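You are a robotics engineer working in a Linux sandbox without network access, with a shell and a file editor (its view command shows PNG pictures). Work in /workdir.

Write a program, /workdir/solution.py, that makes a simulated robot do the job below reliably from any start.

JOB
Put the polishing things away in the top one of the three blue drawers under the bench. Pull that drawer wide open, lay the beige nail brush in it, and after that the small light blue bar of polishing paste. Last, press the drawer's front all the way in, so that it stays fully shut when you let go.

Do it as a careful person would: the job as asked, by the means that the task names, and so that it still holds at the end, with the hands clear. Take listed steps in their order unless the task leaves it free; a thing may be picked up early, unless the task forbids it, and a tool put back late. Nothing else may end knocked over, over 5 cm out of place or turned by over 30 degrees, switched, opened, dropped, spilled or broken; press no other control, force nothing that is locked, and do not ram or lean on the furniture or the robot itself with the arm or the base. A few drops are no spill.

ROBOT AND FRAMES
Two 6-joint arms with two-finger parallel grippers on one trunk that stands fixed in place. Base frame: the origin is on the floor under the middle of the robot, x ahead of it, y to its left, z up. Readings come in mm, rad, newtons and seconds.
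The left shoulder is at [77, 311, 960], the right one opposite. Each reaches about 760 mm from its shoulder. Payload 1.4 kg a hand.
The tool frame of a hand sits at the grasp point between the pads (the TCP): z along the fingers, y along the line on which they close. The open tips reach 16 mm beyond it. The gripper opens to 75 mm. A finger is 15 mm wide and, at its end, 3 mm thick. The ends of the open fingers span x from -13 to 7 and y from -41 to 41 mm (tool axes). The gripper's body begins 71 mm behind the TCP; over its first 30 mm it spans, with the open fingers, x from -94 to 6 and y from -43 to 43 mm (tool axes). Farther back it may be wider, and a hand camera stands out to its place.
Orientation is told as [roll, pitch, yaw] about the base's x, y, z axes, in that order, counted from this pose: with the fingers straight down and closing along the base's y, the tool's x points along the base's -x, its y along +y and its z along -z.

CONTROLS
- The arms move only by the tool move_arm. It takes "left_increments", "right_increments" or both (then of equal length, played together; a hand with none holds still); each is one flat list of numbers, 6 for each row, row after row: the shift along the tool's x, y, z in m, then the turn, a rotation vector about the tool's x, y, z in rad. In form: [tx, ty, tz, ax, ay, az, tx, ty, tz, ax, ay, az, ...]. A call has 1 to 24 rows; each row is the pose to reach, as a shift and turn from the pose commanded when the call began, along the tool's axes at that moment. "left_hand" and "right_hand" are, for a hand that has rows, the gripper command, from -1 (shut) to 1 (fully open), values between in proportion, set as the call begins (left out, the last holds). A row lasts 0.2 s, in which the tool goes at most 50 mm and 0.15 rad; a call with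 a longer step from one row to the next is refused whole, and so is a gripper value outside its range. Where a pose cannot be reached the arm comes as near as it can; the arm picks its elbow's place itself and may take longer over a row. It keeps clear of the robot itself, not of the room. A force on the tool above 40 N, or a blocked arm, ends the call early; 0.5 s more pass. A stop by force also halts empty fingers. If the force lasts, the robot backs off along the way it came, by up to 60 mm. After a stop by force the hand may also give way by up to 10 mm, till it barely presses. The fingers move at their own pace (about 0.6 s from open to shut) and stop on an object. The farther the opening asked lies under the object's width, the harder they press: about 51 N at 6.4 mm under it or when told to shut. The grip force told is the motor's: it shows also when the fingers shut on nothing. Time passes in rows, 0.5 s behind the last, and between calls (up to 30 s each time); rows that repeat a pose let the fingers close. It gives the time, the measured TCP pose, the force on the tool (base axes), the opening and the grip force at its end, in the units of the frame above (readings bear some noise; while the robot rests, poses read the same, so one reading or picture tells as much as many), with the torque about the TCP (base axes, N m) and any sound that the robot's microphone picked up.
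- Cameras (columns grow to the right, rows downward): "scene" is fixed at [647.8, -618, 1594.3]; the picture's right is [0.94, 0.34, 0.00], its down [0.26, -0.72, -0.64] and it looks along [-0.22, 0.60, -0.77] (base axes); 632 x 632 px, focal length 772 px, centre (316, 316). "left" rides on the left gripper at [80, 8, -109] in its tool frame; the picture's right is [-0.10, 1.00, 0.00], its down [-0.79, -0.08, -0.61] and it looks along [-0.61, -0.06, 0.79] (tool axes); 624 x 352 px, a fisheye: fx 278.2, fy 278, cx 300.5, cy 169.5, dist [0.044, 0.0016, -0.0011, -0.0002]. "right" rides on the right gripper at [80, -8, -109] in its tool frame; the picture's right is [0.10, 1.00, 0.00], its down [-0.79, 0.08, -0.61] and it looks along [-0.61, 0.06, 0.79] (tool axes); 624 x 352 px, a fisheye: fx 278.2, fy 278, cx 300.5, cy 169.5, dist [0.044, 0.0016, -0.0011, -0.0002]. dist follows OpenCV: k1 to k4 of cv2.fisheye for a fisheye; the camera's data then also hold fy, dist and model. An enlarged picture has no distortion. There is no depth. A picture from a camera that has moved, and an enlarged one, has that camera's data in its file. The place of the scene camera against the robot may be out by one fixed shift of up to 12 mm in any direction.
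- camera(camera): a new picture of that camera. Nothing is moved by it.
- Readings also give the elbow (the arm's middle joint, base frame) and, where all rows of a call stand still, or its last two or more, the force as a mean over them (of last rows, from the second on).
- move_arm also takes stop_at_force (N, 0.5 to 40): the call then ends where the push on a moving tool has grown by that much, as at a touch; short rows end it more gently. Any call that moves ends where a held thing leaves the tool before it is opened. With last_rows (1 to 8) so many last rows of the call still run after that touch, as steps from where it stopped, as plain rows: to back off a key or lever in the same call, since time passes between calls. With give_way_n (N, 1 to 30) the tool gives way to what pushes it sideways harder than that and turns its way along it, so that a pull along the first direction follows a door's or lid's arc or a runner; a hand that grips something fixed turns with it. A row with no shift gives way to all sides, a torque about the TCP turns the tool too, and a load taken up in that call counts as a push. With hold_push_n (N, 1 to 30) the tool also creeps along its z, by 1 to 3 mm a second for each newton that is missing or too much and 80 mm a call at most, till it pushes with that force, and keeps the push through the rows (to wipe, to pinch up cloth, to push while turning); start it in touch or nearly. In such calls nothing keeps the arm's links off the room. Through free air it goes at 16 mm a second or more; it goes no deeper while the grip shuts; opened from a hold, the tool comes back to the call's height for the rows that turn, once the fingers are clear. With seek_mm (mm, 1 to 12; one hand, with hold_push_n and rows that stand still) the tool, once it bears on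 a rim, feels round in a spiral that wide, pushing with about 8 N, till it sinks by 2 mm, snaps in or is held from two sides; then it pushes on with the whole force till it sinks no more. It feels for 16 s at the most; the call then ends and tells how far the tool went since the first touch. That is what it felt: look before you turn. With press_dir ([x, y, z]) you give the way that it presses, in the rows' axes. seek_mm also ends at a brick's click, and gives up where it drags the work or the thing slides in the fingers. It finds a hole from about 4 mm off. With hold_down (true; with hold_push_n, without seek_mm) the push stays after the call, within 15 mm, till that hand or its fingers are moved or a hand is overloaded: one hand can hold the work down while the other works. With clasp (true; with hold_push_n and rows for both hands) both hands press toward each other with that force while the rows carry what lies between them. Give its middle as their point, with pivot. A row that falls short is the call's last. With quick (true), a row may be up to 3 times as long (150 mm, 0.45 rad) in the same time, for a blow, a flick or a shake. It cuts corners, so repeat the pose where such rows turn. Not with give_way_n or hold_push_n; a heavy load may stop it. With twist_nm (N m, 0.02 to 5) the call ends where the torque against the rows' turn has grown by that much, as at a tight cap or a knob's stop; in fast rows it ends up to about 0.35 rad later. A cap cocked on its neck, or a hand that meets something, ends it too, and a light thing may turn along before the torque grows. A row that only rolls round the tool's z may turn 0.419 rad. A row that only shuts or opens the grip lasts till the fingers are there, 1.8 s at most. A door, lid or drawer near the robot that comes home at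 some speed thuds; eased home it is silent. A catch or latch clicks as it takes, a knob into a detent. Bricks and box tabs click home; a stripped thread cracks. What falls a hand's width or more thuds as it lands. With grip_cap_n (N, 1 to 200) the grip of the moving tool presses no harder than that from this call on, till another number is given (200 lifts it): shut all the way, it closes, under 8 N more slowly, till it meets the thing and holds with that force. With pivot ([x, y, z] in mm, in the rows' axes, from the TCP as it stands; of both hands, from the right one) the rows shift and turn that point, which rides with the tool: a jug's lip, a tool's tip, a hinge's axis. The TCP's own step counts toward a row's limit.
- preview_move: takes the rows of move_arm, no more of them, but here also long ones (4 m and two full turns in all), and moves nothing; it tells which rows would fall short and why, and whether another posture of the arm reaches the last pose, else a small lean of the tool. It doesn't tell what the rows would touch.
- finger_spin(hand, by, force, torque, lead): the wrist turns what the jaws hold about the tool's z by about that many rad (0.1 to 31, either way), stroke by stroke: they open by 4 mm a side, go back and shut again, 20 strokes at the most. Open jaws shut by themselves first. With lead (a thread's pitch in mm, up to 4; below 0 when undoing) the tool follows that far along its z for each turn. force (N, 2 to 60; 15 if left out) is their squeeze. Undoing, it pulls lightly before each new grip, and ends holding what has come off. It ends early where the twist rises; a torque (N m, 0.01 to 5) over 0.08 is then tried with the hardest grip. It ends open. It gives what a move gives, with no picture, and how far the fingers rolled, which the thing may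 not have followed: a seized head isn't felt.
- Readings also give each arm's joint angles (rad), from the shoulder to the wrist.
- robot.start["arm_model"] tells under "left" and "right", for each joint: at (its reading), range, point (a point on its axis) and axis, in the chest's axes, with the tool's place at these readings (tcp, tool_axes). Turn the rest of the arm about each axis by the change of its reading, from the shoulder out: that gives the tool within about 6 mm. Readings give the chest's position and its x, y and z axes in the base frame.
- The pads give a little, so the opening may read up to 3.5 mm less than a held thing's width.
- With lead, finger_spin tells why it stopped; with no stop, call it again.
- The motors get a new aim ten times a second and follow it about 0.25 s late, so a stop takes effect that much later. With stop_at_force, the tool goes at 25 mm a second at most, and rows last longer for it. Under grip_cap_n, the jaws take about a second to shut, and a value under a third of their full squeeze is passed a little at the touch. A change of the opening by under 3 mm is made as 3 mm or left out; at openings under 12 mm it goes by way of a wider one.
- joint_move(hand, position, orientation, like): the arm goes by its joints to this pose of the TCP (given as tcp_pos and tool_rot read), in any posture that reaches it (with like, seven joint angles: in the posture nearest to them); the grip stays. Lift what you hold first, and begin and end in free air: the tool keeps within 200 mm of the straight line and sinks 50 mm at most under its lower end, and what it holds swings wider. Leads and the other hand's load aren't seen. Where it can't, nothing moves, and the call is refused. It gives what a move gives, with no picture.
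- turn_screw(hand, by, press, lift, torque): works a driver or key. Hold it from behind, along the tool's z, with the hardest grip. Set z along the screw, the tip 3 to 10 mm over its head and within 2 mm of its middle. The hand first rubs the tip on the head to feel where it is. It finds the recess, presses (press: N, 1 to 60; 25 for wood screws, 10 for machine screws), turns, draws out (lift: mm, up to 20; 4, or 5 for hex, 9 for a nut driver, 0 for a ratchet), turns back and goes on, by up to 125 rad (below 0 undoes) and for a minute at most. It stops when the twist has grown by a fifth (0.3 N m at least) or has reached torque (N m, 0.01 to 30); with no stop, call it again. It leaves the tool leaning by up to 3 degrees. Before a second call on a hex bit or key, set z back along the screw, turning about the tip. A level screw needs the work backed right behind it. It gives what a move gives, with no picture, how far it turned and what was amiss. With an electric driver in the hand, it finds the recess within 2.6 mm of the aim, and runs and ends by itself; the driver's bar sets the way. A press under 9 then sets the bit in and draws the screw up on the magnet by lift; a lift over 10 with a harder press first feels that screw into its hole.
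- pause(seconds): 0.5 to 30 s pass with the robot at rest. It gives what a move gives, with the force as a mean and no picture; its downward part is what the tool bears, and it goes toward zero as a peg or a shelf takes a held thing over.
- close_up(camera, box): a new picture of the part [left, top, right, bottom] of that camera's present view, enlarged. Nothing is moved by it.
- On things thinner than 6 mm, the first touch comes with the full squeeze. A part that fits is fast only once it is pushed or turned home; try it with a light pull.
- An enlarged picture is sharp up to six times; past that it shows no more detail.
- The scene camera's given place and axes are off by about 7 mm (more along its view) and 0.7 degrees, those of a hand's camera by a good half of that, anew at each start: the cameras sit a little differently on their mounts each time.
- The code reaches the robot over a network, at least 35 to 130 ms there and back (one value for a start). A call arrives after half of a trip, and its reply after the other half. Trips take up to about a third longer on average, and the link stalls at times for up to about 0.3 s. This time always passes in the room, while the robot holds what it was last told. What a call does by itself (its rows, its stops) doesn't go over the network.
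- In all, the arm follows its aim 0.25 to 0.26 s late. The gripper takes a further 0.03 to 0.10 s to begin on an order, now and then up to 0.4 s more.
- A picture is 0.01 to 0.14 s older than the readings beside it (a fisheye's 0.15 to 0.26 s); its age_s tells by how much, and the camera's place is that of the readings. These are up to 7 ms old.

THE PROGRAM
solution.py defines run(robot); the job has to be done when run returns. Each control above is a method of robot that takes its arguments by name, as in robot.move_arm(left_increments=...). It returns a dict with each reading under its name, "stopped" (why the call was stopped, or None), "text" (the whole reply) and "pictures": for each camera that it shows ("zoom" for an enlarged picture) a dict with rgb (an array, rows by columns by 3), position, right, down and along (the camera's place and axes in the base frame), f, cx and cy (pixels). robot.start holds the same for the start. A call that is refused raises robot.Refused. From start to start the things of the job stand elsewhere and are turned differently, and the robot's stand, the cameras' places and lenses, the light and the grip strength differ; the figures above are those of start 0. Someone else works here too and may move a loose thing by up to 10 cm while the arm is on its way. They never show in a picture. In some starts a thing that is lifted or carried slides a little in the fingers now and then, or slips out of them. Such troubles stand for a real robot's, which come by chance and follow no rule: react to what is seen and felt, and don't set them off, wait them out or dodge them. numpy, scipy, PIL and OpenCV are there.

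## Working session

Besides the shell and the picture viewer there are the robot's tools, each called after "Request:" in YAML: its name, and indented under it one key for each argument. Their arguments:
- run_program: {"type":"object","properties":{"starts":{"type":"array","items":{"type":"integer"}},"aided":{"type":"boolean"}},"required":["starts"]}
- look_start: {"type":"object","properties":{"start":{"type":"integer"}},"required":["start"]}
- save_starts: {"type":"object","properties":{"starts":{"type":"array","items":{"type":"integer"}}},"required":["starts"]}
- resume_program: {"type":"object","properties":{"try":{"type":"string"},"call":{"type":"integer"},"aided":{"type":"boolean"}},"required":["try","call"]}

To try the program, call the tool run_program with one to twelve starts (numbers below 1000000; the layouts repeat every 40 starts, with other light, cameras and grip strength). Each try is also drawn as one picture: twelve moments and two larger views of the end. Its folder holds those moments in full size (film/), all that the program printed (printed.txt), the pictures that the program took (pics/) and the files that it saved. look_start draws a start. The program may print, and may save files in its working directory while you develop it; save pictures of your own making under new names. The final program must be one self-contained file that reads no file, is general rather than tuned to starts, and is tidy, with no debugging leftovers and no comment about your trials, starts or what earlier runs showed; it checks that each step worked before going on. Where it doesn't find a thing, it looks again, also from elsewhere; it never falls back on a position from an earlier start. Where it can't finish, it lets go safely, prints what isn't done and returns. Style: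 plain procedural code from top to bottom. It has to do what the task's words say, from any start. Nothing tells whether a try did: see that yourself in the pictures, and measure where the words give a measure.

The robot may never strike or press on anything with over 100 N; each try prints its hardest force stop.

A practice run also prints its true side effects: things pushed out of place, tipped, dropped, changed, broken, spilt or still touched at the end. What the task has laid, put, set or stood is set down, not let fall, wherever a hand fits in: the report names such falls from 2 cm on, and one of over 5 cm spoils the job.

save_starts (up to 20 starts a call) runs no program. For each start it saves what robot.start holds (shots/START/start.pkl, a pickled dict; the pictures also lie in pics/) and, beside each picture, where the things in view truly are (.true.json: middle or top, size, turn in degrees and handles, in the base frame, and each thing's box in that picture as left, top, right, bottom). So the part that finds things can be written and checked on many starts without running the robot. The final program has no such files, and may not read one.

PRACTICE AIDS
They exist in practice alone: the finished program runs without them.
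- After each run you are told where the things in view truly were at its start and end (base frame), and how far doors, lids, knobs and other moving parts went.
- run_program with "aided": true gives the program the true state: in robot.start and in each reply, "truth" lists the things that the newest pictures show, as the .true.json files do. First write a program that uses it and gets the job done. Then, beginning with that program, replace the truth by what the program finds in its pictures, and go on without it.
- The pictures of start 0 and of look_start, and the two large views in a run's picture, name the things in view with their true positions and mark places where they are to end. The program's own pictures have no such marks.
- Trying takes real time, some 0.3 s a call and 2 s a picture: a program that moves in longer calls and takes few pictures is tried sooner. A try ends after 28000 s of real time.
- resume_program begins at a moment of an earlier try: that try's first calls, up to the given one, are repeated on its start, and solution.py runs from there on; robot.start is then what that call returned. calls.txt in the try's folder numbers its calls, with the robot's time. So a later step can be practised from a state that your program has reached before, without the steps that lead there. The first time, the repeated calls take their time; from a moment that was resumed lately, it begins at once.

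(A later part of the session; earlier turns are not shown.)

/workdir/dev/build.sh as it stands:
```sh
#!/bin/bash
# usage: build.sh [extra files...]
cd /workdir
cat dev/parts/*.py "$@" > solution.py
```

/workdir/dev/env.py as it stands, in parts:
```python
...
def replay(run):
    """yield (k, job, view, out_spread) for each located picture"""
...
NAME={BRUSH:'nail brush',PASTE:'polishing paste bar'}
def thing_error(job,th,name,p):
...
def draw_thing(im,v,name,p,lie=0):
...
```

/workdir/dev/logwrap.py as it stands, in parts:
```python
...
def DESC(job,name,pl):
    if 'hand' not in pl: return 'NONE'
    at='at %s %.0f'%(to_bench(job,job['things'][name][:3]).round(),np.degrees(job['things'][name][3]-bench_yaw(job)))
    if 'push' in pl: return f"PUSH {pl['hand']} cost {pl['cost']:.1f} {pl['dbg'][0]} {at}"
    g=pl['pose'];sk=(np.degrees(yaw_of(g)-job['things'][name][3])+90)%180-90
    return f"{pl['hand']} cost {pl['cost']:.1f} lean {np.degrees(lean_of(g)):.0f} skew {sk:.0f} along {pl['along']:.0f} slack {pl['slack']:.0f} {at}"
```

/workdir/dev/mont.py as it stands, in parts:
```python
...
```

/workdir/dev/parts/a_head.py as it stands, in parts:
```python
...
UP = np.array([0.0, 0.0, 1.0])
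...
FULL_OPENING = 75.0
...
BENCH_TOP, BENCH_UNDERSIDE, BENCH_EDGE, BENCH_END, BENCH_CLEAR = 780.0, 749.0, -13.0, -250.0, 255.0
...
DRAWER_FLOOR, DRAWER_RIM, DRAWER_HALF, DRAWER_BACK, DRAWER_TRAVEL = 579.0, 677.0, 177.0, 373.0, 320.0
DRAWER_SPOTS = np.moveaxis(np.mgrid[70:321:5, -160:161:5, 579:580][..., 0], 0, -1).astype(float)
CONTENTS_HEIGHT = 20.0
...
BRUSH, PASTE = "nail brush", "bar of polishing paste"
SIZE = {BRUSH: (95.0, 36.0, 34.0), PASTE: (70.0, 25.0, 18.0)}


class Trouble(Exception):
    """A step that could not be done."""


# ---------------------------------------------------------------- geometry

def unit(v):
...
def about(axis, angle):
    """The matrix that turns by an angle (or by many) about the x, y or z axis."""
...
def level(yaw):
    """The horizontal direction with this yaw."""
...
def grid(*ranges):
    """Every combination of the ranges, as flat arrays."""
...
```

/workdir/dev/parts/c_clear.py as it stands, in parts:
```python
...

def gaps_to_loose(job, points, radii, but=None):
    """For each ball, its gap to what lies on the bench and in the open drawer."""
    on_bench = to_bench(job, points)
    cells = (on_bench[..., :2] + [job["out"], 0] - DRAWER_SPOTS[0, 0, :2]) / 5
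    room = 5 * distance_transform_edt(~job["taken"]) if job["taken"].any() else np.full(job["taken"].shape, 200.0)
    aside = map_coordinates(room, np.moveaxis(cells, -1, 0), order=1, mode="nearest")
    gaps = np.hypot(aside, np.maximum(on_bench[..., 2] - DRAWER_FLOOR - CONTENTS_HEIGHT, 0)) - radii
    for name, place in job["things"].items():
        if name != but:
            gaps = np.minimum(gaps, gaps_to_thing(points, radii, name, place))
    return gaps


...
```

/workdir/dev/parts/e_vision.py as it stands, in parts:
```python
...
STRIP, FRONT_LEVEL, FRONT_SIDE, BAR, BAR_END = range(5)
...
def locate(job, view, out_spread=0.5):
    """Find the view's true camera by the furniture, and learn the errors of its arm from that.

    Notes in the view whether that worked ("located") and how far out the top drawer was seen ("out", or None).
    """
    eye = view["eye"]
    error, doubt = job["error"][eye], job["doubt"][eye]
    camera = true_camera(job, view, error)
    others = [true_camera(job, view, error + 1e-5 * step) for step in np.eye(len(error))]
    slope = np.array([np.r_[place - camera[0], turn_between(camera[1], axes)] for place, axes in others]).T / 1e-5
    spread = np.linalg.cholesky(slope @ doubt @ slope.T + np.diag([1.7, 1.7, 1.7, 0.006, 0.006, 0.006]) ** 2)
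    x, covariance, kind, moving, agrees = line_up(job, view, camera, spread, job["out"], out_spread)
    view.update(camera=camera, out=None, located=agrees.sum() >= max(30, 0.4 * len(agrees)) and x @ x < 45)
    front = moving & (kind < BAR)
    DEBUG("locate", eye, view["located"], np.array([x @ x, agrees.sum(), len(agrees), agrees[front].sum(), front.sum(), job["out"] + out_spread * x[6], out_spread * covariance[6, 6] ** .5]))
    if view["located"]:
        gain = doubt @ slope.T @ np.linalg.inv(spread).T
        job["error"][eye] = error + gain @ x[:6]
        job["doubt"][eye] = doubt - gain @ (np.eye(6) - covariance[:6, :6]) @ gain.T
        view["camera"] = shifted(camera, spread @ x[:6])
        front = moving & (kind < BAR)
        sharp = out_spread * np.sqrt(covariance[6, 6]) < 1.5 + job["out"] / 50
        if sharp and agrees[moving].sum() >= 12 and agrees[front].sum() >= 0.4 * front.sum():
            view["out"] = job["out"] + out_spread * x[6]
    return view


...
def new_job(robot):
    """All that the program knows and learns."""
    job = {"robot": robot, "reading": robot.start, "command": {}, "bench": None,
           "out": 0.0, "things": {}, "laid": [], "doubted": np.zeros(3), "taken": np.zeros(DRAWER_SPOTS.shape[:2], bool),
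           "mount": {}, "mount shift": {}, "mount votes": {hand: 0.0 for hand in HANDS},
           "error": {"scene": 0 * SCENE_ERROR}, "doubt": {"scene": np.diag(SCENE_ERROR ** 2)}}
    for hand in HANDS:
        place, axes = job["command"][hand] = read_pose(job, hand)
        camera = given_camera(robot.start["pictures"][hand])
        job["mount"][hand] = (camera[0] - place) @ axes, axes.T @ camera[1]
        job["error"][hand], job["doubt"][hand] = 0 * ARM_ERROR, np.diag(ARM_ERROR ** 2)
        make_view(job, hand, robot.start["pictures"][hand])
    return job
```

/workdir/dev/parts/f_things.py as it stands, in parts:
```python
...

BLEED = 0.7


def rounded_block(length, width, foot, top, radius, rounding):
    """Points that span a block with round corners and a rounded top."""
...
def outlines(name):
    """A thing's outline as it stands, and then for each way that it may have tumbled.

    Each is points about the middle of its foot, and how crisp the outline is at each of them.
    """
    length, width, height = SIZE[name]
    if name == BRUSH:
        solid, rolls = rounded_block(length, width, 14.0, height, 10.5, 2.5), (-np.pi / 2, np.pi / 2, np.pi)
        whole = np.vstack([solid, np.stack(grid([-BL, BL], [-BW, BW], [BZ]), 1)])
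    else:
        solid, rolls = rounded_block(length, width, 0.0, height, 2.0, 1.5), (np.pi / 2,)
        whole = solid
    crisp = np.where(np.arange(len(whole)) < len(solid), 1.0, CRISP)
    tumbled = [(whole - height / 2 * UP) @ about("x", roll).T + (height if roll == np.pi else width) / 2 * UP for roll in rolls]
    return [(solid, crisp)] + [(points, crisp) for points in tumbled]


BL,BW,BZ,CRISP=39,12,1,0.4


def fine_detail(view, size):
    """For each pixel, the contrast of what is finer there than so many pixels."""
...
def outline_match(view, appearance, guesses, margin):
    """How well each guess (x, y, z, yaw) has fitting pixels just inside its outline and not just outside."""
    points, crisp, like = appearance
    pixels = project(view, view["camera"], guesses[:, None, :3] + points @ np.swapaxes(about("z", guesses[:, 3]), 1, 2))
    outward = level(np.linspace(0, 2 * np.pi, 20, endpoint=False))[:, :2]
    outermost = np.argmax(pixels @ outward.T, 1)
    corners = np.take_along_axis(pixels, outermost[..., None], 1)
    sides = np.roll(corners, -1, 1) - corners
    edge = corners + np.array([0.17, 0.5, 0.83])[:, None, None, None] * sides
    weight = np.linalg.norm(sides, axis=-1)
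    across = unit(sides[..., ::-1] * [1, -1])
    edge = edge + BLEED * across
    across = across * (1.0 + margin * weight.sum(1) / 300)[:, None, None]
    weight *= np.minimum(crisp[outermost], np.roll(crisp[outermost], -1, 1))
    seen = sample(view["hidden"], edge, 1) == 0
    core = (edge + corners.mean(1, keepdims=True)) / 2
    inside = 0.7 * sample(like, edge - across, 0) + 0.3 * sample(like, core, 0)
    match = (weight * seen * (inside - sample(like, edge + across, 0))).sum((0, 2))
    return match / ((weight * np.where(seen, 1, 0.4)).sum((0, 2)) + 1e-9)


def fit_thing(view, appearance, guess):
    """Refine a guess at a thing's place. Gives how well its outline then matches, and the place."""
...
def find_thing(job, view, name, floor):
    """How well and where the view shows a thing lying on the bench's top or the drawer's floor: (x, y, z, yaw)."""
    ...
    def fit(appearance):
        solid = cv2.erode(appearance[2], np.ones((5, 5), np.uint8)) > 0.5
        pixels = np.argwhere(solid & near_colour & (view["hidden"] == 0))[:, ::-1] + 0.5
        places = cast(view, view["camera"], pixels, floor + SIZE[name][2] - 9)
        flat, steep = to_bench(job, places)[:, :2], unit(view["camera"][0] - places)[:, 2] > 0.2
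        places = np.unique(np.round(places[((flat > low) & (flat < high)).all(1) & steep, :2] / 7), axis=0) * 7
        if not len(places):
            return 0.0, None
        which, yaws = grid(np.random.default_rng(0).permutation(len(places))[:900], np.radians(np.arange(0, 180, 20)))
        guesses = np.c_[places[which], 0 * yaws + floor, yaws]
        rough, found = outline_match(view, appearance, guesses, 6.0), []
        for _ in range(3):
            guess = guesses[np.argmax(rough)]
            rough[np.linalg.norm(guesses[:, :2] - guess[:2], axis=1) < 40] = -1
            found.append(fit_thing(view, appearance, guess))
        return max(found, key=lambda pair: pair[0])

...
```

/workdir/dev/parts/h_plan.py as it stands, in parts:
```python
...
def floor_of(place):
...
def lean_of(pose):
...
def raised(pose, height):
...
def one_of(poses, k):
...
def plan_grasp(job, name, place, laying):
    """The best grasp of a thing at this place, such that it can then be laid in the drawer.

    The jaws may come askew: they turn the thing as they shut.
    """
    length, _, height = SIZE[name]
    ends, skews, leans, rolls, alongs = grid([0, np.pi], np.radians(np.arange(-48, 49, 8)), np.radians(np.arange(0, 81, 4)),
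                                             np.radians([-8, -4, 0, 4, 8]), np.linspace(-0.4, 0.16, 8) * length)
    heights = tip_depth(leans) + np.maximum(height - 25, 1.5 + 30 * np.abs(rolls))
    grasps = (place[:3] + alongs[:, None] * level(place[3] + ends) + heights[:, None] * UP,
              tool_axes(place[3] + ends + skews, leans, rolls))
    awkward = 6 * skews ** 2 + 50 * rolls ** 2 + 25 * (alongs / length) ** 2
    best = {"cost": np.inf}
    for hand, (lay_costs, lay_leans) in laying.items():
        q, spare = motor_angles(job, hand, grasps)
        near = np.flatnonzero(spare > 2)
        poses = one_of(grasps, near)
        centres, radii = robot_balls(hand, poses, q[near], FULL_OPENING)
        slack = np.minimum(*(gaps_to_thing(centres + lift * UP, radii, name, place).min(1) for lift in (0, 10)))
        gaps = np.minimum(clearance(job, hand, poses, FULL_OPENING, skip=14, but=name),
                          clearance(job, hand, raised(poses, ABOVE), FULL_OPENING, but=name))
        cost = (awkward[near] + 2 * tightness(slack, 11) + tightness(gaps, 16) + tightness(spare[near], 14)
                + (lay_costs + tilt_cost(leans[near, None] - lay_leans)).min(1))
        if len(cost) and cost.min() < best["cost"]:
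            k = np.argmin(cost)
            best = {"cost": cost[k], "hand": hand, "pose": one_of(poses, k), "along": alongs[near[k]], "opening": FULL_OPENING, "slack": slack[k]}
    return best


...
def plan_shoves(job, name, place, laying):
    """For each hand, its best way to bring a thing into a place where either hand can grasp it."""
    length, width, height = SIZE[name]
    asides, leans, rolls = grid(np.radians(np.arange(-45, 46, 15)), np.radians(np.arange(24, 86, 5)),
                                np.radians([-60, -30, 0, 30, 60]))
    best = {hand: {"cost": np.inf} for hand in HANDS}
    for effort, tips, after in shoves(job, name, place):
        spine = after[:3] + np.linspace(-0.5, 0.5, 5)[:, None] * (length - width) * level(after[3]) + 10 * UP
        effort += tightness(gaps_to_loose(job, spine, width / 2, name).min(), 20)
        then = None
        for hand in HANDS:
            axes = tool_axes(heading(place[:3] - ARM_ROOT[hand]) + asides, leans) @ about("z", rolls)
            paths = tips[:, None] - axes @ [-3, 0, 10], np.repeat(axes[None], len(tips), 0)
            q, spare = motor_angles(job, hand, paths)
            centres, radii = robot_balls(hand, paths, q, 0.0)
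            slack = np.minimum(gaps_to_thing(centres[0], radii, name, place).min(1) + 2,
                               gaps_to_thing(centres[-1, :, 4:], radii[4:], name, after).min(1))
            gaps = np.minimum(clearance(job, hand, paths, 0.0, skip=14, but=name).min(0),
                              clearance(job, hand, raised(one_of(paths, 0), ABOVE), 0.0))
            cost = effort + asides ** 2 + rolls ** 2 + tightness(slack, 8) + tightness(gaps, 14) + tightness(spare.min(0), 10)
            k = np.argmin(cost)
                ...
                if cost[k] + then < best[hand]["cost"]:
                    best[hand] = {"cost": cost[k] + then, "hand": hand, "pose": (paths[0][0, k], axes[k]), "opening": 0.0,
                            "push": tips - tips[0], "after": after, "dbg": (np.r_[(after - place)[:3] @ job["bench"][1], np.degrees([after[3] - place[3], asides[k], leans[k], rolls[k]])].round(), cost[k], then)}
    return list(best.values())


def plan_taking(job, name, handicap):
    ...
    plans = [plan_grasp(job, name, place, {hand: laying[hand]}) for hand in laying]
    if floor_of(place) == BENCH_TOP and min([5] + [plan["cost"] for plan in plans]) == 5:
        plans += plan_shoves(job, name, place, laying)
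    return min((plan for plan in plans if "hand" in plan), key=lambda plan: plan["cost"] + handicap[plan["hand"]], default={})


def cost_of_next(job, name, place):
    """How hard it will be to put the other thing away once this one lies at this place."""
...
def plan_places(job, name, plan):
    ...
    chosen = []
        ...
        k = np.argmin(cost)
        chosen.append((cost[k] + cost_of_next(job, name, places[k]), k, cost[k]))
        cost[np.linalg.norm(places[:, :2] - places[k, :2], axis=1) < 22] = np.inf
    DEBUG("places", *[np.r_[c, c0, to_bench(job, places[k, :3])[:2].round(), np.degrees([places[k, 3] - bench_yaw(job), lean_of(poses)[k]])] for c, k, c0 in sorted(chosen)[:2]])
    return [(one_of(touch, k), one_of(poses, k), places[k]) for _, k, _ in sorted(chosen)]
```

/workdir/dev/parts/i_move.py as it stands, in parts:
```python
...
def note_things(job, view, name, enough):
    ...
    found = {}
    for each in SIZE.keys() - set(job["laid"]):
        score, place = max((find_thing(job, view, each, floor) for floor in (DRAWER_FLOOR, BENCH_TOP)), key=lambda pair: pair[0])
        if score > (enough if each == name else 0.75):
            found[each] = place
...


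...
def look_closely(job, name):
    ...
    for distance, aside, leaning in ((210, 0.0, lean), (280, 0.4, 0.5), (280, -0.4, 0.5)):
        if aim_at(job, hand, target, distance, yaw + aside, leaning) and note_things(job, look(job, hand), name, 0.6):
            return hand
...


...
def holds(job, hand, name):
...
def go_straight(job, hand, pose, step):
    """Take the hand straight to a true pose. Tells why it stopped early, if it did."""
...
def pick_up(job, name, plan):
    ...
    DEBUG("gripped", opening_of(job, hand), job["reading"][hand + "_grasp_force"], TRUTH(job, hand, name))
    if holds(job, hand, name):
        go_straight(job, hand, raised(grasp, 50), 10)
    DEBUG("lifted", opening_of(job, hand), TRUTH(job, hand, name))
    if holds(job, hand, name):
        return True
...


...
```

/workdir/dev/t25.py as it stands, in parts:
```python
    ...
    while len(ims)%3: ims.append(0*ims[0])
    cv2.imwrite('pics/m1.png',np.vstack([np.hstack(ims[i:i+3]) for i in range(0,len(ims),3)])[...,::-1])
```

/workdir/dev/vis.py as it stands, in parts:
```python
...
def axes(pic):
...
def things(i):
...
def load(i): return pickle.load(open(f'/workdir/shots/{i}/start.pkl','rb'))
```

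```bash
cd /workdir; cat dev/env.py | head -40; nproc; 
(python3 dev/t25.py & python3 dev/t25.py CRISP=1.0 & python3 dev/t25.py CRISP=0.7 & python3 dev/t25.py "_o=outlines" "outlines=lambda n:[_o(n)[0],(rounded_block(94,34,0,34,10.5,5),np.ones(36))]" & wait) 2>&1 | tail -8
```

```text
import sys,time,pickle,glob,os,types;sys.path.insert(0,'/workdir/dev')
import vis,plot
for _f in sorted(glob.glob('/workdir/dev/parts/*.py')): exec(compile(open(_f).read(),_f,'exec'))
np.set_printoptions(precision=1,suppress=True,linewidth=200)
def fake(start): return types.SimpleNamespace(start=start)
from mont import mont
def overlay(job,v,out):
    im=v['rgb'].copy();cam=v['camera'];m=furniture_marks(to_bench(job,cam[0]),out)
    f,px,ac,iv=find_marks(job,v,cam,m,4);P=project(v,cam,from_bench(job,m[0]));ok=f&(np.abs(((P-px)*ac).sum(1))<1.5)
    for p,a,b in zip(P,ok,iv):
        if b: cv2.circle(im,(int(p[0]),int(p[1])),2,(0,255,0) if a else (255,0,0),-1)
    return im
def replay(run):
    """yield (k, job, view, out_spread) for each located picture"""
    log,notes=pickle.load(open(f'/workdir/runs/{run}/log.pkl','rb'))
    for n in notes:
        if n['kind']!='locate': continue
        k=n['at'];job=dict(n['job']);job['reading']=[e for e in log[:k] if 'left_tcp_pos' in e][-1]
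        keep=dict(job['mount shift']);job['mount votes']={h:0. for h in HANDS}
        global learn_mount
        lm=learn_mount;learn_mount=lambda *a:None
        v=make_view(job,n['eye'],log[k]['pictures'][n['eye']]);learn_mount=lm
        v['truth']={t['name']:t for t in log[k].get('truth',[])};v['log']=log
        yield k,job,v,n['out_spread']
NAME={BRUSH:'nail brush',PASTE:'polishing paste bar'}
def thing_error(job,th,name,p):
    o,B=vis.bench(th);t=th[NAME[name]];c=from_bench(job,(np.array(t['centre'])-o)@B)-[0,0,SIZE[name][2]/2]
    yaw=np.radians(t['yaw'])+turn_between(B,job['bench'][1])[2]
    return np.r_[(p[:3]-c)@job['bench'][1],(np.degrees(p[3]-yaw)+90)%180-90]
def draw_thing(im,v,name,p,lie=0):
    P=project(v,v['camera'],p[:3]+outlines(name)[lie][0]@about('z',p[3]).T);cv2.polylines(im,[cv2.convexHull((P*8-4).astype(np.int32))],True,(255,0,0),1,cv2.LINE_AA,3);return P.mean(0)
VERBOSE=[False]
def DEBUG(*a):
    if VERBOSE[0]: print(*a)
def OUT(job): return ''
def TRUTH(*a): return ''
def job_at(run,k):
    log,notes=pickle.load(open(f'/workdir/runs/{run}/log.pkl','rb'))
    job=dict([n for n in notes if n['kind']=='locate' and n['at']<=k][-1]['job']);job['reading']=[e for e in log[:k+1] if 'left_tcp_pos' in e][-1];job['mount votes']={h:0. for h in HANDS}
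    return job,log
2
['_o=outlines', 'outlines=lambda n:[_o(n)[0],(rounded_block(94,34,0,34,10.5,5),np.ones(36))]'] hand 88 score [26.4 51.9 58.8 68.8] err [  8.6  23.6 216.4] yaw [ 2.8 10.8 58.9] scene 15 [43.5 51.  56.4 73.2]
['CRISP=0.7'] hand 88 score [30.8 56.3 67.3 75. ] err [  9.   15.5 216.4] yaw [ 1.9  6.5 59.1] scene 15 [45.5 54.6 56.7 77.8]
['CRISP=1.0'] hand 88 score [25.  55.1 64.7 73.2] err [  8.9  17.4 304.6] yaw [ 2.   7.9 59.6] scene 15 [45.1 51.9 56.7 75.3]
[] hand 88 score [36.3 58.2 71.3 78.2] err [  7.7  18.5 186. ] yaw [ 2.1  6.2 33.8] scene 15 [47.9 59.5 62.4 78.4]
```

```bash
cd /workdir; cat > dev/t26.py <<'E'
exec(open('/workdir/dev/env.py').read())
for a in sys.argv[1:]: exec(a)
last=[None]
def DEBUG(*a):
    if a[0]=='tumbled?': last[0]=a[1]
for run,k,job,v,th in pickle.load(open('dev/tumbled.pkl','rb')):
    if v['eye']=='scene': continue
    T=th[NAME[BRUSH]];floor=BENCH_TOP if T['centre'][2]>700 else DRAWER_FLOOR
    last[0]=None;sc,p=find_thing(job,v,BRUSH,floor)
    if p is None: print(run[4:],k,'none');continue
    e=thing_error(job,th,BRUSH,p);w=job['bench'][1]@e[:3]
    a=level(p[3]);s=unit((p[:3]-v['camera'][0]));c=np.cross(UP,a);c*=np.sign(c@s)
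    print(run[9:],k,v['eye'][0],int(v['located']),'d%.0f el%.0f'%(np.linalg.norm(p[:3]-v['camera'][0]),np.degrees(np.arcsin(-s[2]))),'tilt',T['tilt'],int(floor),None if last[0] is None else last[0].round().astype(int),np.array([w@a,w@c,w[2],e[3]]).round().astype(int))
E
python3 dev/t26.py
```

```text
50 80 l 1 d326 el28 tilt 90 780 [57 54 80 69] [-1 -3  0 -1]
50 83 r 1 d320 el30 tilt 90 780 [58 60 82 72] [ 1 -6  3  1]
50 86 l 1 d338 el27 tilt 90 780 [56 61 77 68] [ 4  0 -1  1]
50 90 r 1 d402 el23 tilt 90 780 [73 63 76 70] [ 2 -1  2  6]
50 102 l 1 d324 el29 tilt 90 780 [58 53 78 62] [ 0 -4  1 -1]
50 105 r 1 d323 el30 tilt 90 780 [57 69 81 78] [-1 -6  3  1]
50 108 l 1 d341 el27 tilt 90 780 [56 54 74 64] [4 0 0 1]
50 112 r 1 d412 el23 tilt 90 780 [49 71 83 87] [-3  4  1 -2]
50 124 l 1 d327 el28 tilt 90 780 [57 55 79 67] [ 0 -3  1 -2]
50 127 r 1 d322 el30 tilt 90 780 [58 71 82 76] [ 0 -6  3  1]
50 130 l 1 d339 el27 tilt 90 780 [53 67 74 68] [ 2 -3  1  1]
50 134 r 1 d410 el22 tilt 90 780 [70 66 71 77] [-4  5  0  1]
52 55 l 0 d217 el25 tilt 90 780 [59 59 85 59] [-6 -2  4  2]
52 74 l 0 d237 el24 tilt 90 780 [58 69 81 70] [-2 -7 -2  2]
start52 77 none
52 79 l 0 d212 el22 tilt 90 780 [54 51 84 60] [-6 -3  5  0]
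start52 82 none
52 96 l 0 d219 el26 tilt 90 780 [82 63 82 68] [-4 -4  0  0]
52 98 l 0 d268 el20 tilt 90 780 [64 59 67 57] [-3 -1 -1  2]
start52 101 none
start52 113 none
52 115 l 0 d315 el34 tilt 90 780 [59 62 82 70] [ 3 -2  1  1]
start52 118 none
52 142 l 0 d200 el25 tilt 90 579 [50 82 59 71] [ 6  8 -3  1]
53 83 r 1 d356 el56 tilt 180 579 [64 79 64 79] [-3  4 -1  1]
53 87 l 0 d259 el34 tilt 180 579 [46 55 58 76] [-11  -2  -3   1]
53 89 l 0 d284 el42 tilt 180 579 [46 71 56 76] [-10   0  -2   1]
53 92 l 0 d168 el39 tilt 180 579 [34 62 58 56] [ -3 -13  -2  -1]
53 94 l 0 d300 el29 tilt 180 579 [47 67 53 70] [-5 -4 -2  3]
53 96 l 0 d334 el35 tilt 180 579 [56 71 44 78] [-10  -1  -2   2]
53 98 l 0 d464 el45 tilt 180 579 [27 46 46 13] [180  18  -1 -74]
53 107 r 1 d421 el45 tilt 180 579 [55 60 54 62] [-4  5  0  4]
53 109 r 1 d335 el31 tilt 180 579 [55 68 51 72] [ 1  9 -1  0]
53 111 r 0 d343 el43 tilt 180 579 [52 59 51 49] [-13   1   1   3]
53 113 r 1 d358 el43 tilt 180 579 [53 80 61 79] [-2  6 -3  0]
53 116 l 1 d422 el46 tilt 180 579 [69 77 73 76] [-1  5 -3  2]
53 119 r 1 d331 el33 tilt 180 579 [55 73 54 76] [ 3  7 -1  1]
53 121 r 0 d349 el37 tilt 180 579 [47 71 52 73] [ 1  4 -1  0]
54 70 l 0 d252 el19 tilt 180 780 [50 72 67 81] [-1  3  0  6]
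54 73 l 0 d163 el24 tilt 180 780 [53 37 56 52] [-3 -1  3 -3]
54 87 l 0 d227 el30 tilt 180 780 [54 76 59 70] [-2 -4 -3  1]
54 89 l 0 d279 el40 tilt 180 780 [39 46 53 49] [ 9 -6  2 -5]
54 91 l 0 d291 el35 tilt 180 780 [46 68 58 66] [ 3 -9 -1  4]
54 102 l 1 d364 el26 tilt 180 780 [44 74 55 78] [ 0  1 -1  0]
54 104 l 0 d228 el22 tilt 180 780 [51 78 79 88] [-6  6 -3  1]
54 107 l 0 d133 el35 tilt 180 780 [31 54 43 46] [26  7  4  2]
54 128 l 0 d195 el30 tilt 180 579 [33 75 83 89] [ 4  3 -1  1]
55 56 l 0 d398 el28 tilt 180 780 [52 47 47 54] [ -1 -12   1 -16]
55 59 r 0 d251 el21 tilt 180 780 [49 42 42 75] [11  4  2  1]
55 61 r 0 d346 el32 tilt 180 780 [61 38 37 51] [-4 -5 -2 -1]
55 64 r 0 d209 el21 tilt 180 780 [54 47 48 64] [4 0 1 0]
55 74 r 0 d261 el19 tilt 180 780 [54 59 59 70] [ 1  4  3 -4]
55 76 r 0 d341 el27 tilt 180 780 [43 68 58 78] [ 2 -4  0  1]
55 78 r 0 d268 el23 tilt 180 780 [72 72 65 77] [ 5  6  2 -4]
55 80 r 0 d265 el23 tilt 180 780 [53 78 71 81] [4 7 3 1]
55 82 r 0 d250 el16 tilt 180 780 [82 25 28 15] [ 0  1 -1 13]
55 84 r 0 d222 el18 tilt 180 780 [55 37 55 43] [-12 -29   0   3]
55 86 r 0 d340 el26 tilt 180 780 [52 65 42 72] [4 4 1 0]
55 88 r 0 d347 el29 tilt 180 780 [64 85 73 84] [1 5 0 1]
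55 90 r 0 d259 el20 tilt 180 780 [52 67 59 80] [0 7 1 1]
55 92 r 0 d347 el26 tilt 180 780 [65 66 43 48] [ 4 18  4  8]
55 94 r 0 d254 el20 tilt 180 780 [45 45 51 68] [ 4 -2 -1 -4]
56 58 r 0 d242 el24 tilt 77 780 [67 59 57 71] [-20   4   1  -2]
56 61 r 0 d165 el30 tilt 77 780 [66 63 63 67] [-7  5  2 13]
56 73 r 0 d211 el25 tilt 90 780 [46 69 71 53] [4 1 5 1]
56 75 r 0 d345 el32 tilt 90 780 [59 60 60 64] [20 -2 -2  2]
start56 78 none
56 94 r 0 d206 el23 tilt 90 780 [14 10  9  2] [-53 191  -1  11]
56 96 r 0 d334 el34 tilt 90 780 [65 66 64 67] [11 -2 -3  2]
start56 99 none
56 101 r 0 d210 el23 tilt 90 780 [44 78 54 57] [-6  0  4  0]
56 103 r 0 d330 el35 tilt 90 780 [57 70 55 68] [ 2 -8 -1  4]
start56 106 none
56 124 r 0 d232 el29 tilt 180 780 [46 50 48 55] [12 -8  2 17]
56 126 r 0 d270 el52 tilt 180 780 [48 48 39 36] [-42   2   0   2]
56 128 r 0 d296 el44 tilt 180 780 [71 60 35 77] [ 7  2 -1  2]
57 66 r 0 d240 el52 tilt 87 579 [61 60 61 65] [-12  -1  -9  -6]
57 69 r 0 d197 el41 tilt 87 579 [47 55 52 49] [-49  -2 -10   3]
57 91 r 0 d188 el48 tilt 90 579 [52 67 74 66] [ 6  5 -2  5]
57 93 r 1 d239 el42 tilt 90 579 [49 67 67 63] [ 5 18 -3 -3]
59 76 r 1 d368 el57 tilt 153 579 [55 69 71 70] [-1  6 -8 10]
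59 78 r 0 d260 el56 tilt 153 579 [50 48 56 42] [-6 13 -6 13]
59 80 r 1 d279 el46 tilt 153 579 [56 57 57 53] [ -8 -24  -5   0]
59 82 r 0 d258 el53 tilt 153 579 [55 42 63 44] [-54   0  -6  12]
59 85 l 1 d333 el54 tilt 153 579 [53 40 56 55] [-54   3  -6  11]
59 88 r 1 d304 el57 tilt 153 579 [53 58 58 51] [  4 -10  -8  -5]
59 90 r 1 d318 el45 tilt 153 579 [53 55 71 67] [-20 -15  -5  10]
59 92 r 1 d312 el48 tilt 153 579 [52 51 55 47] [-35   6  -7  12]
```

```bash
cd /workdir; cat > dev/t27.py <<'E'
exec(open('/workdir/dev/env.py').read())
# scores of wrong finds, per thing and floor
R={}
for run in sys.argv[1:]:
    n=0
    for k,job,v,osp in replay(run):
        if job['out']<200 or osp>10: continue
        n+=1
        if n>9: break
        locate(job,v,osp);th=dict({t['name']:t for t in v['log'][0]['truth']})
        for e in v['log'][:k+1]: th.update({t['name']:t for t in e.get('truth',[]) if t['name'] in NAME.values()})
        for name in SIZE:
            for floor in (BENCH_TOP,DRAWER_FLOOR):
                sc,p=find_thing(job,v,name,floor)
                if p is None: continue
                e=np.linalg.norm(thing_error(job,th,name,p)[:3])
                R.setdefault((name[:4],floor,'wrong' if e>45 else 'right'),[]).append((round(100*sc),run[9:],k))
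for key in sorted(R):
    a=sorted(R[key]);print(key,len(a),a[-7:] if key[2]=='wrong' else [x[0] for x in a])
E
python3 dev/t27.py 012_start4{0,1,2,3,4,5} > /tmp/a.txt & python3 dev/t27.py 012_start4{6,7,8,9} 012_start51 > /tmp/b.txt; wait; cat /tmp/a.txt /tmp/b.txt | cut -c1-260
```

```text
('bar ', 579.0, 'right') 3 [89, 99, 100]
('bar ', 579.0, 'wrong') 3 [(31, '40', 35), (46, '45', 33), (48, '41', 33)]
('bar ', 780.0, 'right') 25 [38, 48, 57, 66, 67, 74, 78, 95, 95, 97, 98, 98, 98, 99, 99, 100, 100, 100, 100, 100, 100, 100, 100, 100, 100]
('bar ', 780.0, 'wrong') 1 [(8, '42', 55)]
('nail', 579.0, 'right') 10 [68, 70, 89, 96, 99, 99, 99, 99, 99, 100]
('nail', 579.0, 'wrong') 10 [(52, '44', 35), (53, '40', 33), (54, '45', 31), (55, '43', 31), (56, '42', 33), (57, '41', 31), (60, '44', 37)]
('nail', 780.0, 'right') 17 [83, 85, 88, 93, 97, 98, 98, 99, 99, 100, 100, 100, 100, 100, 100, 100, 100]
('nail', 780.0, 'wrong') 8 [(0, '45', 63), (13, '45', 66), (32, '41', 50), (32, '44', 94), (38, '40', 93), (39, '43', 33), (48, '40', 66)]
('bar ', 579.0, 'right') 4 [99, 100, 100, 100]
('bar ', 579.0, 'wrong') 1 [(42, '48', 35)]
('bar ', 780.0, 'right') 24 [74, 78, 80, 85, 96, 97, 98, 99, 99, 100, 100, 100, 100, 100, 100, 100, 100, 100, 100, 100, 100, 100, 100, 100]
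('bar ', 780.0, 'wrong') 3 [(0, '46', 86), (0, '48', 88), (61, '49', 37)]
('nail', 579.0, 'right') 11 [39, 56, 88, 93, 93, 99, 100, 100, 100, 100, 100]
('nail', 579.0, 'wrong') 11 [(54, '49', 30), (54, '51', 32), (55, '46', 31), (55, '46', 33), (57, '47', 33), (57, '48', 33), (58, '51', 30)]
('nail', 780.0, 'right') 12 [78, 80, 88, 96, 97, 97, 98, 100, 100, 100, 100, 100]
('nail', 780.0, 'wrong') 9 [(22, '49', 59), (27, '51', 93), (29, '49', 62), (33, '48', 59), (37, '48', 88), (42, '49', 87), (49, '46', 86)]
```

```bash
cd /workdir; cat > dev/t28.py <<'E'
exec(open('/workdir/dev/env.py').read())
ims=[]
for a in sys.argv[1:]:
    run,kk,nm,floor=a.split(':');name=BRUSH if nm=='b' else PASTE;floor=float(floor)
    for k,job,v,osp in replay(run):
        if k!=int(kk): continue
        locate(job,v,osp);sc,p=find_thing(job,v,name,floor);im=v['rgb'].copy()
        if p is not None: draw_thing(im,v,name,p)
        cv2.putText(im,'%s %.2f'%(a,sc),(5,20),0,.5,(255,255,0));ims.append(cv2.resize(im,(624,352)) if im.shape[0]!=352 else im)
while len(ims)%2: ims.append(0*ims[0])
cv2.imwrite('pics/m1.png',np.vstack([np.hstack(ims[i:i+2]) for i in range(0,len(ims),2)])[...,::-1])
E
python3 dev/t28.py 012_start47:33:b:579 012_start44:37:b:579 012_start49:37:p:780 013_start59:90:b:579
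```

```text
(no output)
```

View /workdir/pics/m1.png

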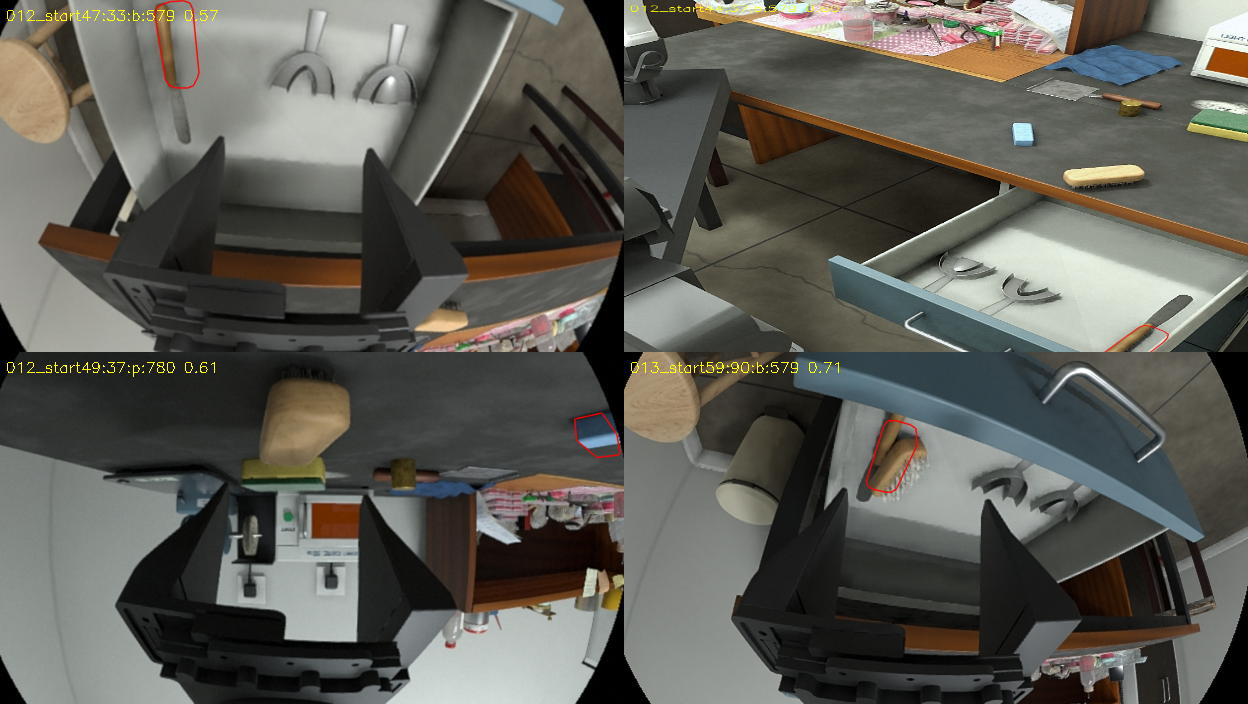

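```bash
cd /workdir; python3 - <<'E'
import re
def sub(f,a,b,n=1):
    p='dev/parts/'+f;s=open(p).read();assert s.count(a)>=1,(f,a);open(p,'w').write(s.replace(a,b) if n==0 else s.replace(a,b,n))
sub('f_things.py','''BLEED = 0.7


''','')
sub('f_things.py','''        whole = np.vstack([solid, np.stack(grid([-BL, BL], [-BW, BW], [BZ]), 1)])
''','''        bristle_tips = np.stack(grid([-39, 39], [-12, 12], [1]), 1)
        whole = np.vstack([solid, bristle_tips])
''')
sub('f_things.py','1.0, CRISP)','1.0, 0.4)')
sub('f_things.py','''    tumbled = [(whole - height / 2 * UP) @ about("x", roll).T + (height if roll == np.pi else width) / 2 * UP for roll in rolls]
''','''    tumbled = [(whole - height / 2 * UP) @ about("x", roll).T + (height if roll == np.pi else width) / 2 * UP
               for roll in rolls]
''')
sub('f_things.py','''BL,BW,BZ,CRISP=39,12,1,0.4


''','')
sub('f_things.py','edge + BLEED * across','edge + COLOUR_BLEED * across')
sub('a_head.py','''PASTE: (70.0, 25.0, 18.0)}
''','''PASTE: (70.0, 25.0, 18.0)}

# By so many pixels a thing's colour spreads beyond its outline.
COLOUR_BLEED = 0.7

# The costs of a move: one that needs no preparing, one that is still worth making, and the worst that is made at all.
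EASY, FAIR, WORST = 5.0, 12.0, 50.0
''')
sub('f_things.py','''            found.append(fit_thing(view, appearance, guess))
''','''            score, place = fit_thing(view, appearance, guess)
            on_contents = gaps_to_contents(job, place[None, :3], 14.0)[0] < 0
            found.append((score - 0.12 * on_contents, place))
''')
sub('c_clear.py','''def gaps_to_loose(job, points, radii, but=None):
    """For each ball, its gap to what lies on the bench and in the open drawer."""
''','''def gaps_to_contents(job, points, radii):
    """For each ball, its gap to what lay in the drawer when it was opened."""
''')
sub('c_clear.py','''    gaps = np.hypot(aside, np.maximum(on_bench[..., 2] - DRAWER_FLOOR - CONTENTS_HEIGHT, 0)) - radii
''','''    return np.hypot(aside, np.maximum(on_bench[..., 2] - DRAWER_FLOOR - CONTENTS_HEIGHT, 0)) - radii


def gaps_to_loose(job, points, radii, but=None):
    """For each ball, its gap to the drawer's contents and to the things."""
    gaps = gaps_to_contents(job, points, radii)
''')
sub('e_vision.py','''    job = {"robot": robot, "reading": robot.start, "command": {}, "bench": None,
           "out": 0.0, "things": {}, "laid": [], "doubted": np.zeros(3), "taken": np.zeros(DRAWER_SPOTS.shape[:2], bool),
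''','''    job = {"robot": robot, "reading": robot.start, "command": {},
           "bench": None, "out": 0.0, "taken": np.zeros(DRAWER_SPOTS.shape[:2], bool),
           "things": {}, "lifted": set(), "laid": [], "doubted": np.zeros(3),
''')
sub('e_vision.py','''    front = moving & (kind < BAR)
    DEBUG("locate", eye, view["located"], np.array([x @ x, agrees.sum(), len(agrees), agrees[front].sum(), front.sum(), job''','''    DEBUG("locate", eye, view["located"], np.array([x @ x, agrees.sum(), len(agrees), agrees[moving & (kind < BAR)].sum(), (moving & (kind < BAR)).sum(), job''')
sub('h_plan.py','''            best = {"cost": cost[k], "hand": hand, "pose": one_of(poses, k), "along": alongs[near[k]], "opening": FULL_OPENING, "slack": slack[k]}
''','''            best = {"cost": cost[k], "hand": hand, "pose": one_of(poses, k), "opening": FULL_OPENING,
                    "along": alongs[near[k]]}
''')
s=open('dev/parts/h_plan.py').read()
a=s.index('                    best[hand] = {"cost": cost[k] + then');b=s.index('    return list(best.values())')
s=s[:a]+'''                    best[hand] = {"cost": cost[k] + then, "hand": hand, "pose": (paths[0][0, k], axes[k]),
                                  "opening": 0.0, "push": tips - tips[0], "after": after}
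'''+s[b:]
open('dev/parts/h_plan.py','w').write(s)
sub('h_plan.py','''    if floor_of(place) == BENCH_TOP and min([5] + [plan["cost"] for plan in plans]) == 5:
        plans += plan_shoves(job, name, place, laying)
    return min((plan for plan in plans if "hand" in plan), key=lambda plan: plan["cost"] + handicap[plan["hand"]], default={})
''','''    if floor_of(place) == BENCH_TOP and not any(plan["cost"] < EASY for plan in plans):
        plans += plan_shoves(job, name, place, laying)
    plans = [plan for plan in plans if plan["cost"] < (WORST if floor_of(place) == BENCH_TOP else FAIR)]
    return min(plans, key=lambda plan: plan["cost"] + handicap[plan["hand"]], default={})
''')
sub('h_plan.py','''chosen.append((cost[k] + cost_of_next(job, name, places[k]), k, cost[k]))''','''chosen.append((cost[k] + cost_of_next(job, name, places[k]), k))''')
sub('h_plan.py','''np.r_[c, c0, to_bench''','''np.r_[c, to_bench''')
sub('h_plan.py','''for c, k, c0 in sorted''','''for c, k in sorted''')
sub('h_plan.py','''for _, k, _ in sorted''','''for _, k in sorted''')
sub('i_move.py','''        score, place = max((find_thing(job, view, each, floor) for floor in (DRAWER_FLOOR, BENCH_TOP)), key=lambda pair: pair[0])
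''','''        floors = (DRAWER_FLOOR, BENCH_TOP) if each in job["lifted"] else (BENCH_TOP,)
        score, place = max((find_thing(job, view, each, floor) for floor in floors), key=lambda pair: pair[0])
''')
sub('i_move.py','name, 0.6):','name, 0.55):')
sub('i_move.py','''    if holds(job, hand, name):
        go_straight(job, hand, raised(grasp, 50), 10)
''','''    if holds(job, hand, name):
        job["lifted"].add(name)
        go_straight(job, hand, raised(grasp, 50), 10)
''')
s=open('dev/logwrap.py').read()
s=s.replace('''{pl['dbg'][0]} {at}''','''{np.r_[(pl['after']-job['things'][name])[:3]@job['bench'][1],np.degrees([pl['after'][3]-job['things'][name][3],lean_of(pl['pose'])])].round()} {at}''').replace(''' slack {pl['slack']:.0f}''','')
open('dev/logwrap.py','w').write(s)
E
cat dev/t23.py | head -30
```

```text
from t16 import *
np.set_printoptions(legacy='1.25')
for i in map(int,sys.argv[1:]):
    job=fake_job(i);t=time.time()
    for name in (BRUSH,PASTE):
        for n in range(4):
            pl=plan_taking(job,name,dict.fromkeys(HANDS,0.))
            if pl.get('cost',99)>4 or 'push' in pl or n: print(i,name[:4],desc(job,name,pl)[:110])
            if 'push' not in pl: break
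            job['things'][name]=pl['after']
        if 'hand' in pl and 'push' not in pl: job['things'][name]=plan_places(job,name,pl)[0][2];job['laid'].append(name)
```

```bash
cd /workdir; python3 - <<'E'
def sub(f,a,b):
    p='dev/parts/'+f;s=open(p).read();assert a in s,(f,a);open(p,'w').write(s.replace(a,b))
sub('i_move.py','''        job["lifted"].add(name)
''','')
sub('i_move.py','job["lifted"]','job["handled"]')
sub('e_vision.py','"lifted"','"handled"')
sub('i_move.py','''            continue
        if "push" in plan:
            shove''','''            continue
        job["handled"].add(name)
        if "push" in plan:
            shove''')
E
grep -n "dbg\|slack" dev/t16.py; sed -i "s/{pl\['dbg'\]\[0\]}/{(pl['after']-job['things'][name]).round(1)}/; s/ slack {pl\['slack'\]:.0f}//" dev/t16.py; cat dev/t16.py | head -30
```

```text
10:    if 'push' in pl: return f"PUSH {pl['hand']} cost {pl['cost']:.1f} {pl['dbg']}"
12:    return f"{pl['hand']:5s} cost {pl['cost']:4.1f} lean {np.degrees(lean_of(g)):3.0f} skew {sk:3.0f} along {pl['along']:3.0f} slack {pl['slack']:2.0f}"
from env import *
def fake_job(i):
    s=vis.load(i);job=new_job(fake(s));th=vis.things(i);job['bench']=vis.bench(th);job['out']=318.
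    job['taken']=TAKEN.copy()
    for k,v in NAME.items(): job['things'][k]=np.r_[th[v]['centre'][:2],780,np.radians(th[v]['yaw'])]
    return job
TAKEN=job_at('008_start19',40)[0]['taken']
def desc(job,name,pl):
    if 'hand' not in pl: return 'NONE'
    if 'push' in pl: return f"PUSH {pl['hand']} cost {pl['cost']:.1f} {pl['dbg']}"
    g=pl['pose'];sk=(np.degrees(yaw_of(g)-job['things'][name][3])+90)%180-90
    return f"{pl['hand']:5s} cost {pl['cost']:4.1f} lean {np.degrees(lean_of(g)):3.0f} skew {sk:3.0f} along {pl['along']:3.0f} slack {pl['slack']:2.0f}"
if __name__=='__main__':
  np.set_printoptions(legacy='1.25')
  for r in TAKEN[::2]: print(''.join('#' if a else '.' for a in r))
  for i in map(int,sys.argv[1:]):
    job=fake_job(i)
    if i in(13,17,16):
        VERBOSE[0]=True;j0=dict(job,things={},taken=TAKEN&False);plan_slide(j0,[0.],648,0,20);plan_slide(j0,[-115,115],645,20,0)
    for name in (BRUSH,PASTE):
        VERBOSE[0]=False;t=time.time();pl=plan_taking(job,name,HANDS)
        if 'push' in pl:
            print(i,name[:4],desc(job,name,pl),'| direct',desc(job,name,plan_grasp(job,name,job['things'][name],laying_costs(job,name))))
            lay=laying_costs(job,name);job['things'][name]=min((job['things'][name]+[0,0,0,a] for a in(-.7,.7)),key=lambda p:plan_grasp(job,name,p,lay)['cost']);pl=plan_grasp(job,name,job['things'][name],lay)
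        print(i,name[:4],desc(job,name,pl),end=' ');VERBOSE[0]=True
        if 'hand' in pl: job['things'][name]=plan_places(job,name,pl)[0][2];job['laid'].append(name)
    print('   time',round(time.time()-t))
```

```bash
cd /workdir; sed -i "s/{pl\['dbg'\]}/{(pl['after']-job['things'][name]).round(1)}/" dev/t16.py; cd dev; (python3 t23.py 0 1 2 3 4 5 6 7 8 9 > /tmp/a.txt & python3 t23.py 10 11 12 13 14 15 16 17 18 19 > /tmp/b.txt; wait); cat /tmp/a.txt /tmp/b.txt; cd ..; dev/build.sh dev/logwrap.py; python3 -c "import ast;ast.parse(open('solution.py').read())"
```

```text
1 nail PUSH left cost 7.6 [26.8 11.9  0.   0.6]
10 nail PUSH right cost 8.3 [24.6 16.   0.   0.6]Traceback (most recent call last):
  File "/workdir/dev/t23.py", line 8, in <module>
    if pl.get('cost',99)>4 or 'push' in pl or n: print(i,name[:4],desc(job,name,pl)[:110])
                                                                  ~~~~^^^^^^^^^^^^^
  File "/workdir/dev/t16.py", line 12, in desc
    return f"{pl['hand']:5s} cost {pl['cost']:4.1f} lean {np.degrees(lean_of(g)):3.0f} skew {sk:3.0f} along {pl['along']:3.0f} slack {pl['slack']:2.0f}"
                                                                                                                                      ~~^^^^^^^^^
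KeyError: 'slack'
Traceback (most recent call last):
  File "/workdir/dev/t23.py", line 8, in <module>
    if pl.get('cost',99)>4 or 'push' in pl or n: print(i,name[:4],desc(job,name,pl)[:110])
                                                                  ~~~~^^^^^^^^^^^^^
  File "/workdir/dev/t16.py", line 12, in desc
    return f"{pl['hand']:5s} cost {pl['cost']:4.1f} lean {np.degrees(lean_of(g)):3.0f} skew {sk:3.0f} along {pl['along']:3.0f} slack {pl['slack']:2.0f}"
                                                                                                                                      ~~^^^^^^^^^
KeyError: 'slack'
```

```bash
cd /workdir; sed -i "s/ slack {pl\['slack'\]:2.0f}//" dev/t16.py; cd dev; (python3 t23.py 0 1 2 3 4 5 6 7 8 9 > /tmp/a.txt & python3 t23.py 10 11 12 13 14 15 16 17 18 19 > /tmp/b.txt; wait); cat /tmp/a.txt /tmp/b.txt
```

```text
1 nail PUSH left cost 7.6 [26.8 11.9  0.   0.6]
1 nail left  cost  4.2 lean  76 skew   8 along -15
1 bar  left  cost  6.2 lean  68 skew  16 along   0
2 nail PUSH left cost 4.1 [ 34.  -21.3   0.   -0.9]
2 nail right cost  1.1 lean  72 skew   0 along  -8
6 nail PUSH left cost 8.2 [ 10.  -27.6   0.    0.6]
6 nail right cost  5.1 lean  68 skew   8 along -30
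7 bar  PUSH left cost 11.4 [-90.  40.   0.   0.]
7 bar  left  cost  3.6 lean  60 skew -32 along   0
8 bar  PUSH left cost 3.5 [-29.2   4.6   0.   -0.9]
8 bar  right cost  0.5 lean  56 skew   0 along  -6
10 nail PUSH right cost 8.3 [24.6 16.   0.   0.6]
10 nail left  cost  5.3 lean  72 skew   8 along -23
10 bar  left  cost  5.1 lean  64 skew  32 along   0
12 nail left  cost  4.8 lean  56 skew  16 along -30
13 nail PUSH left cost 11.1 [  9.9 -15.2   0.   -0.4]
13 nail left  cost  6.8 lean  52 skew -16 along -30
14 nail left  cost 13.7 lean  52 skew  24 along -15
14 bar  PUSH left cost 3.2 [-28.   -9.6   0.   -0.9]
14 bar  right cost  0.2 lean  52 skew   0 along   0
19 nail PUSH left cost 3.7 [ 33.3 -22.5   0.   -0.9]
19 nail right cost  0.6 lean  64 skew   0 along  -8
```

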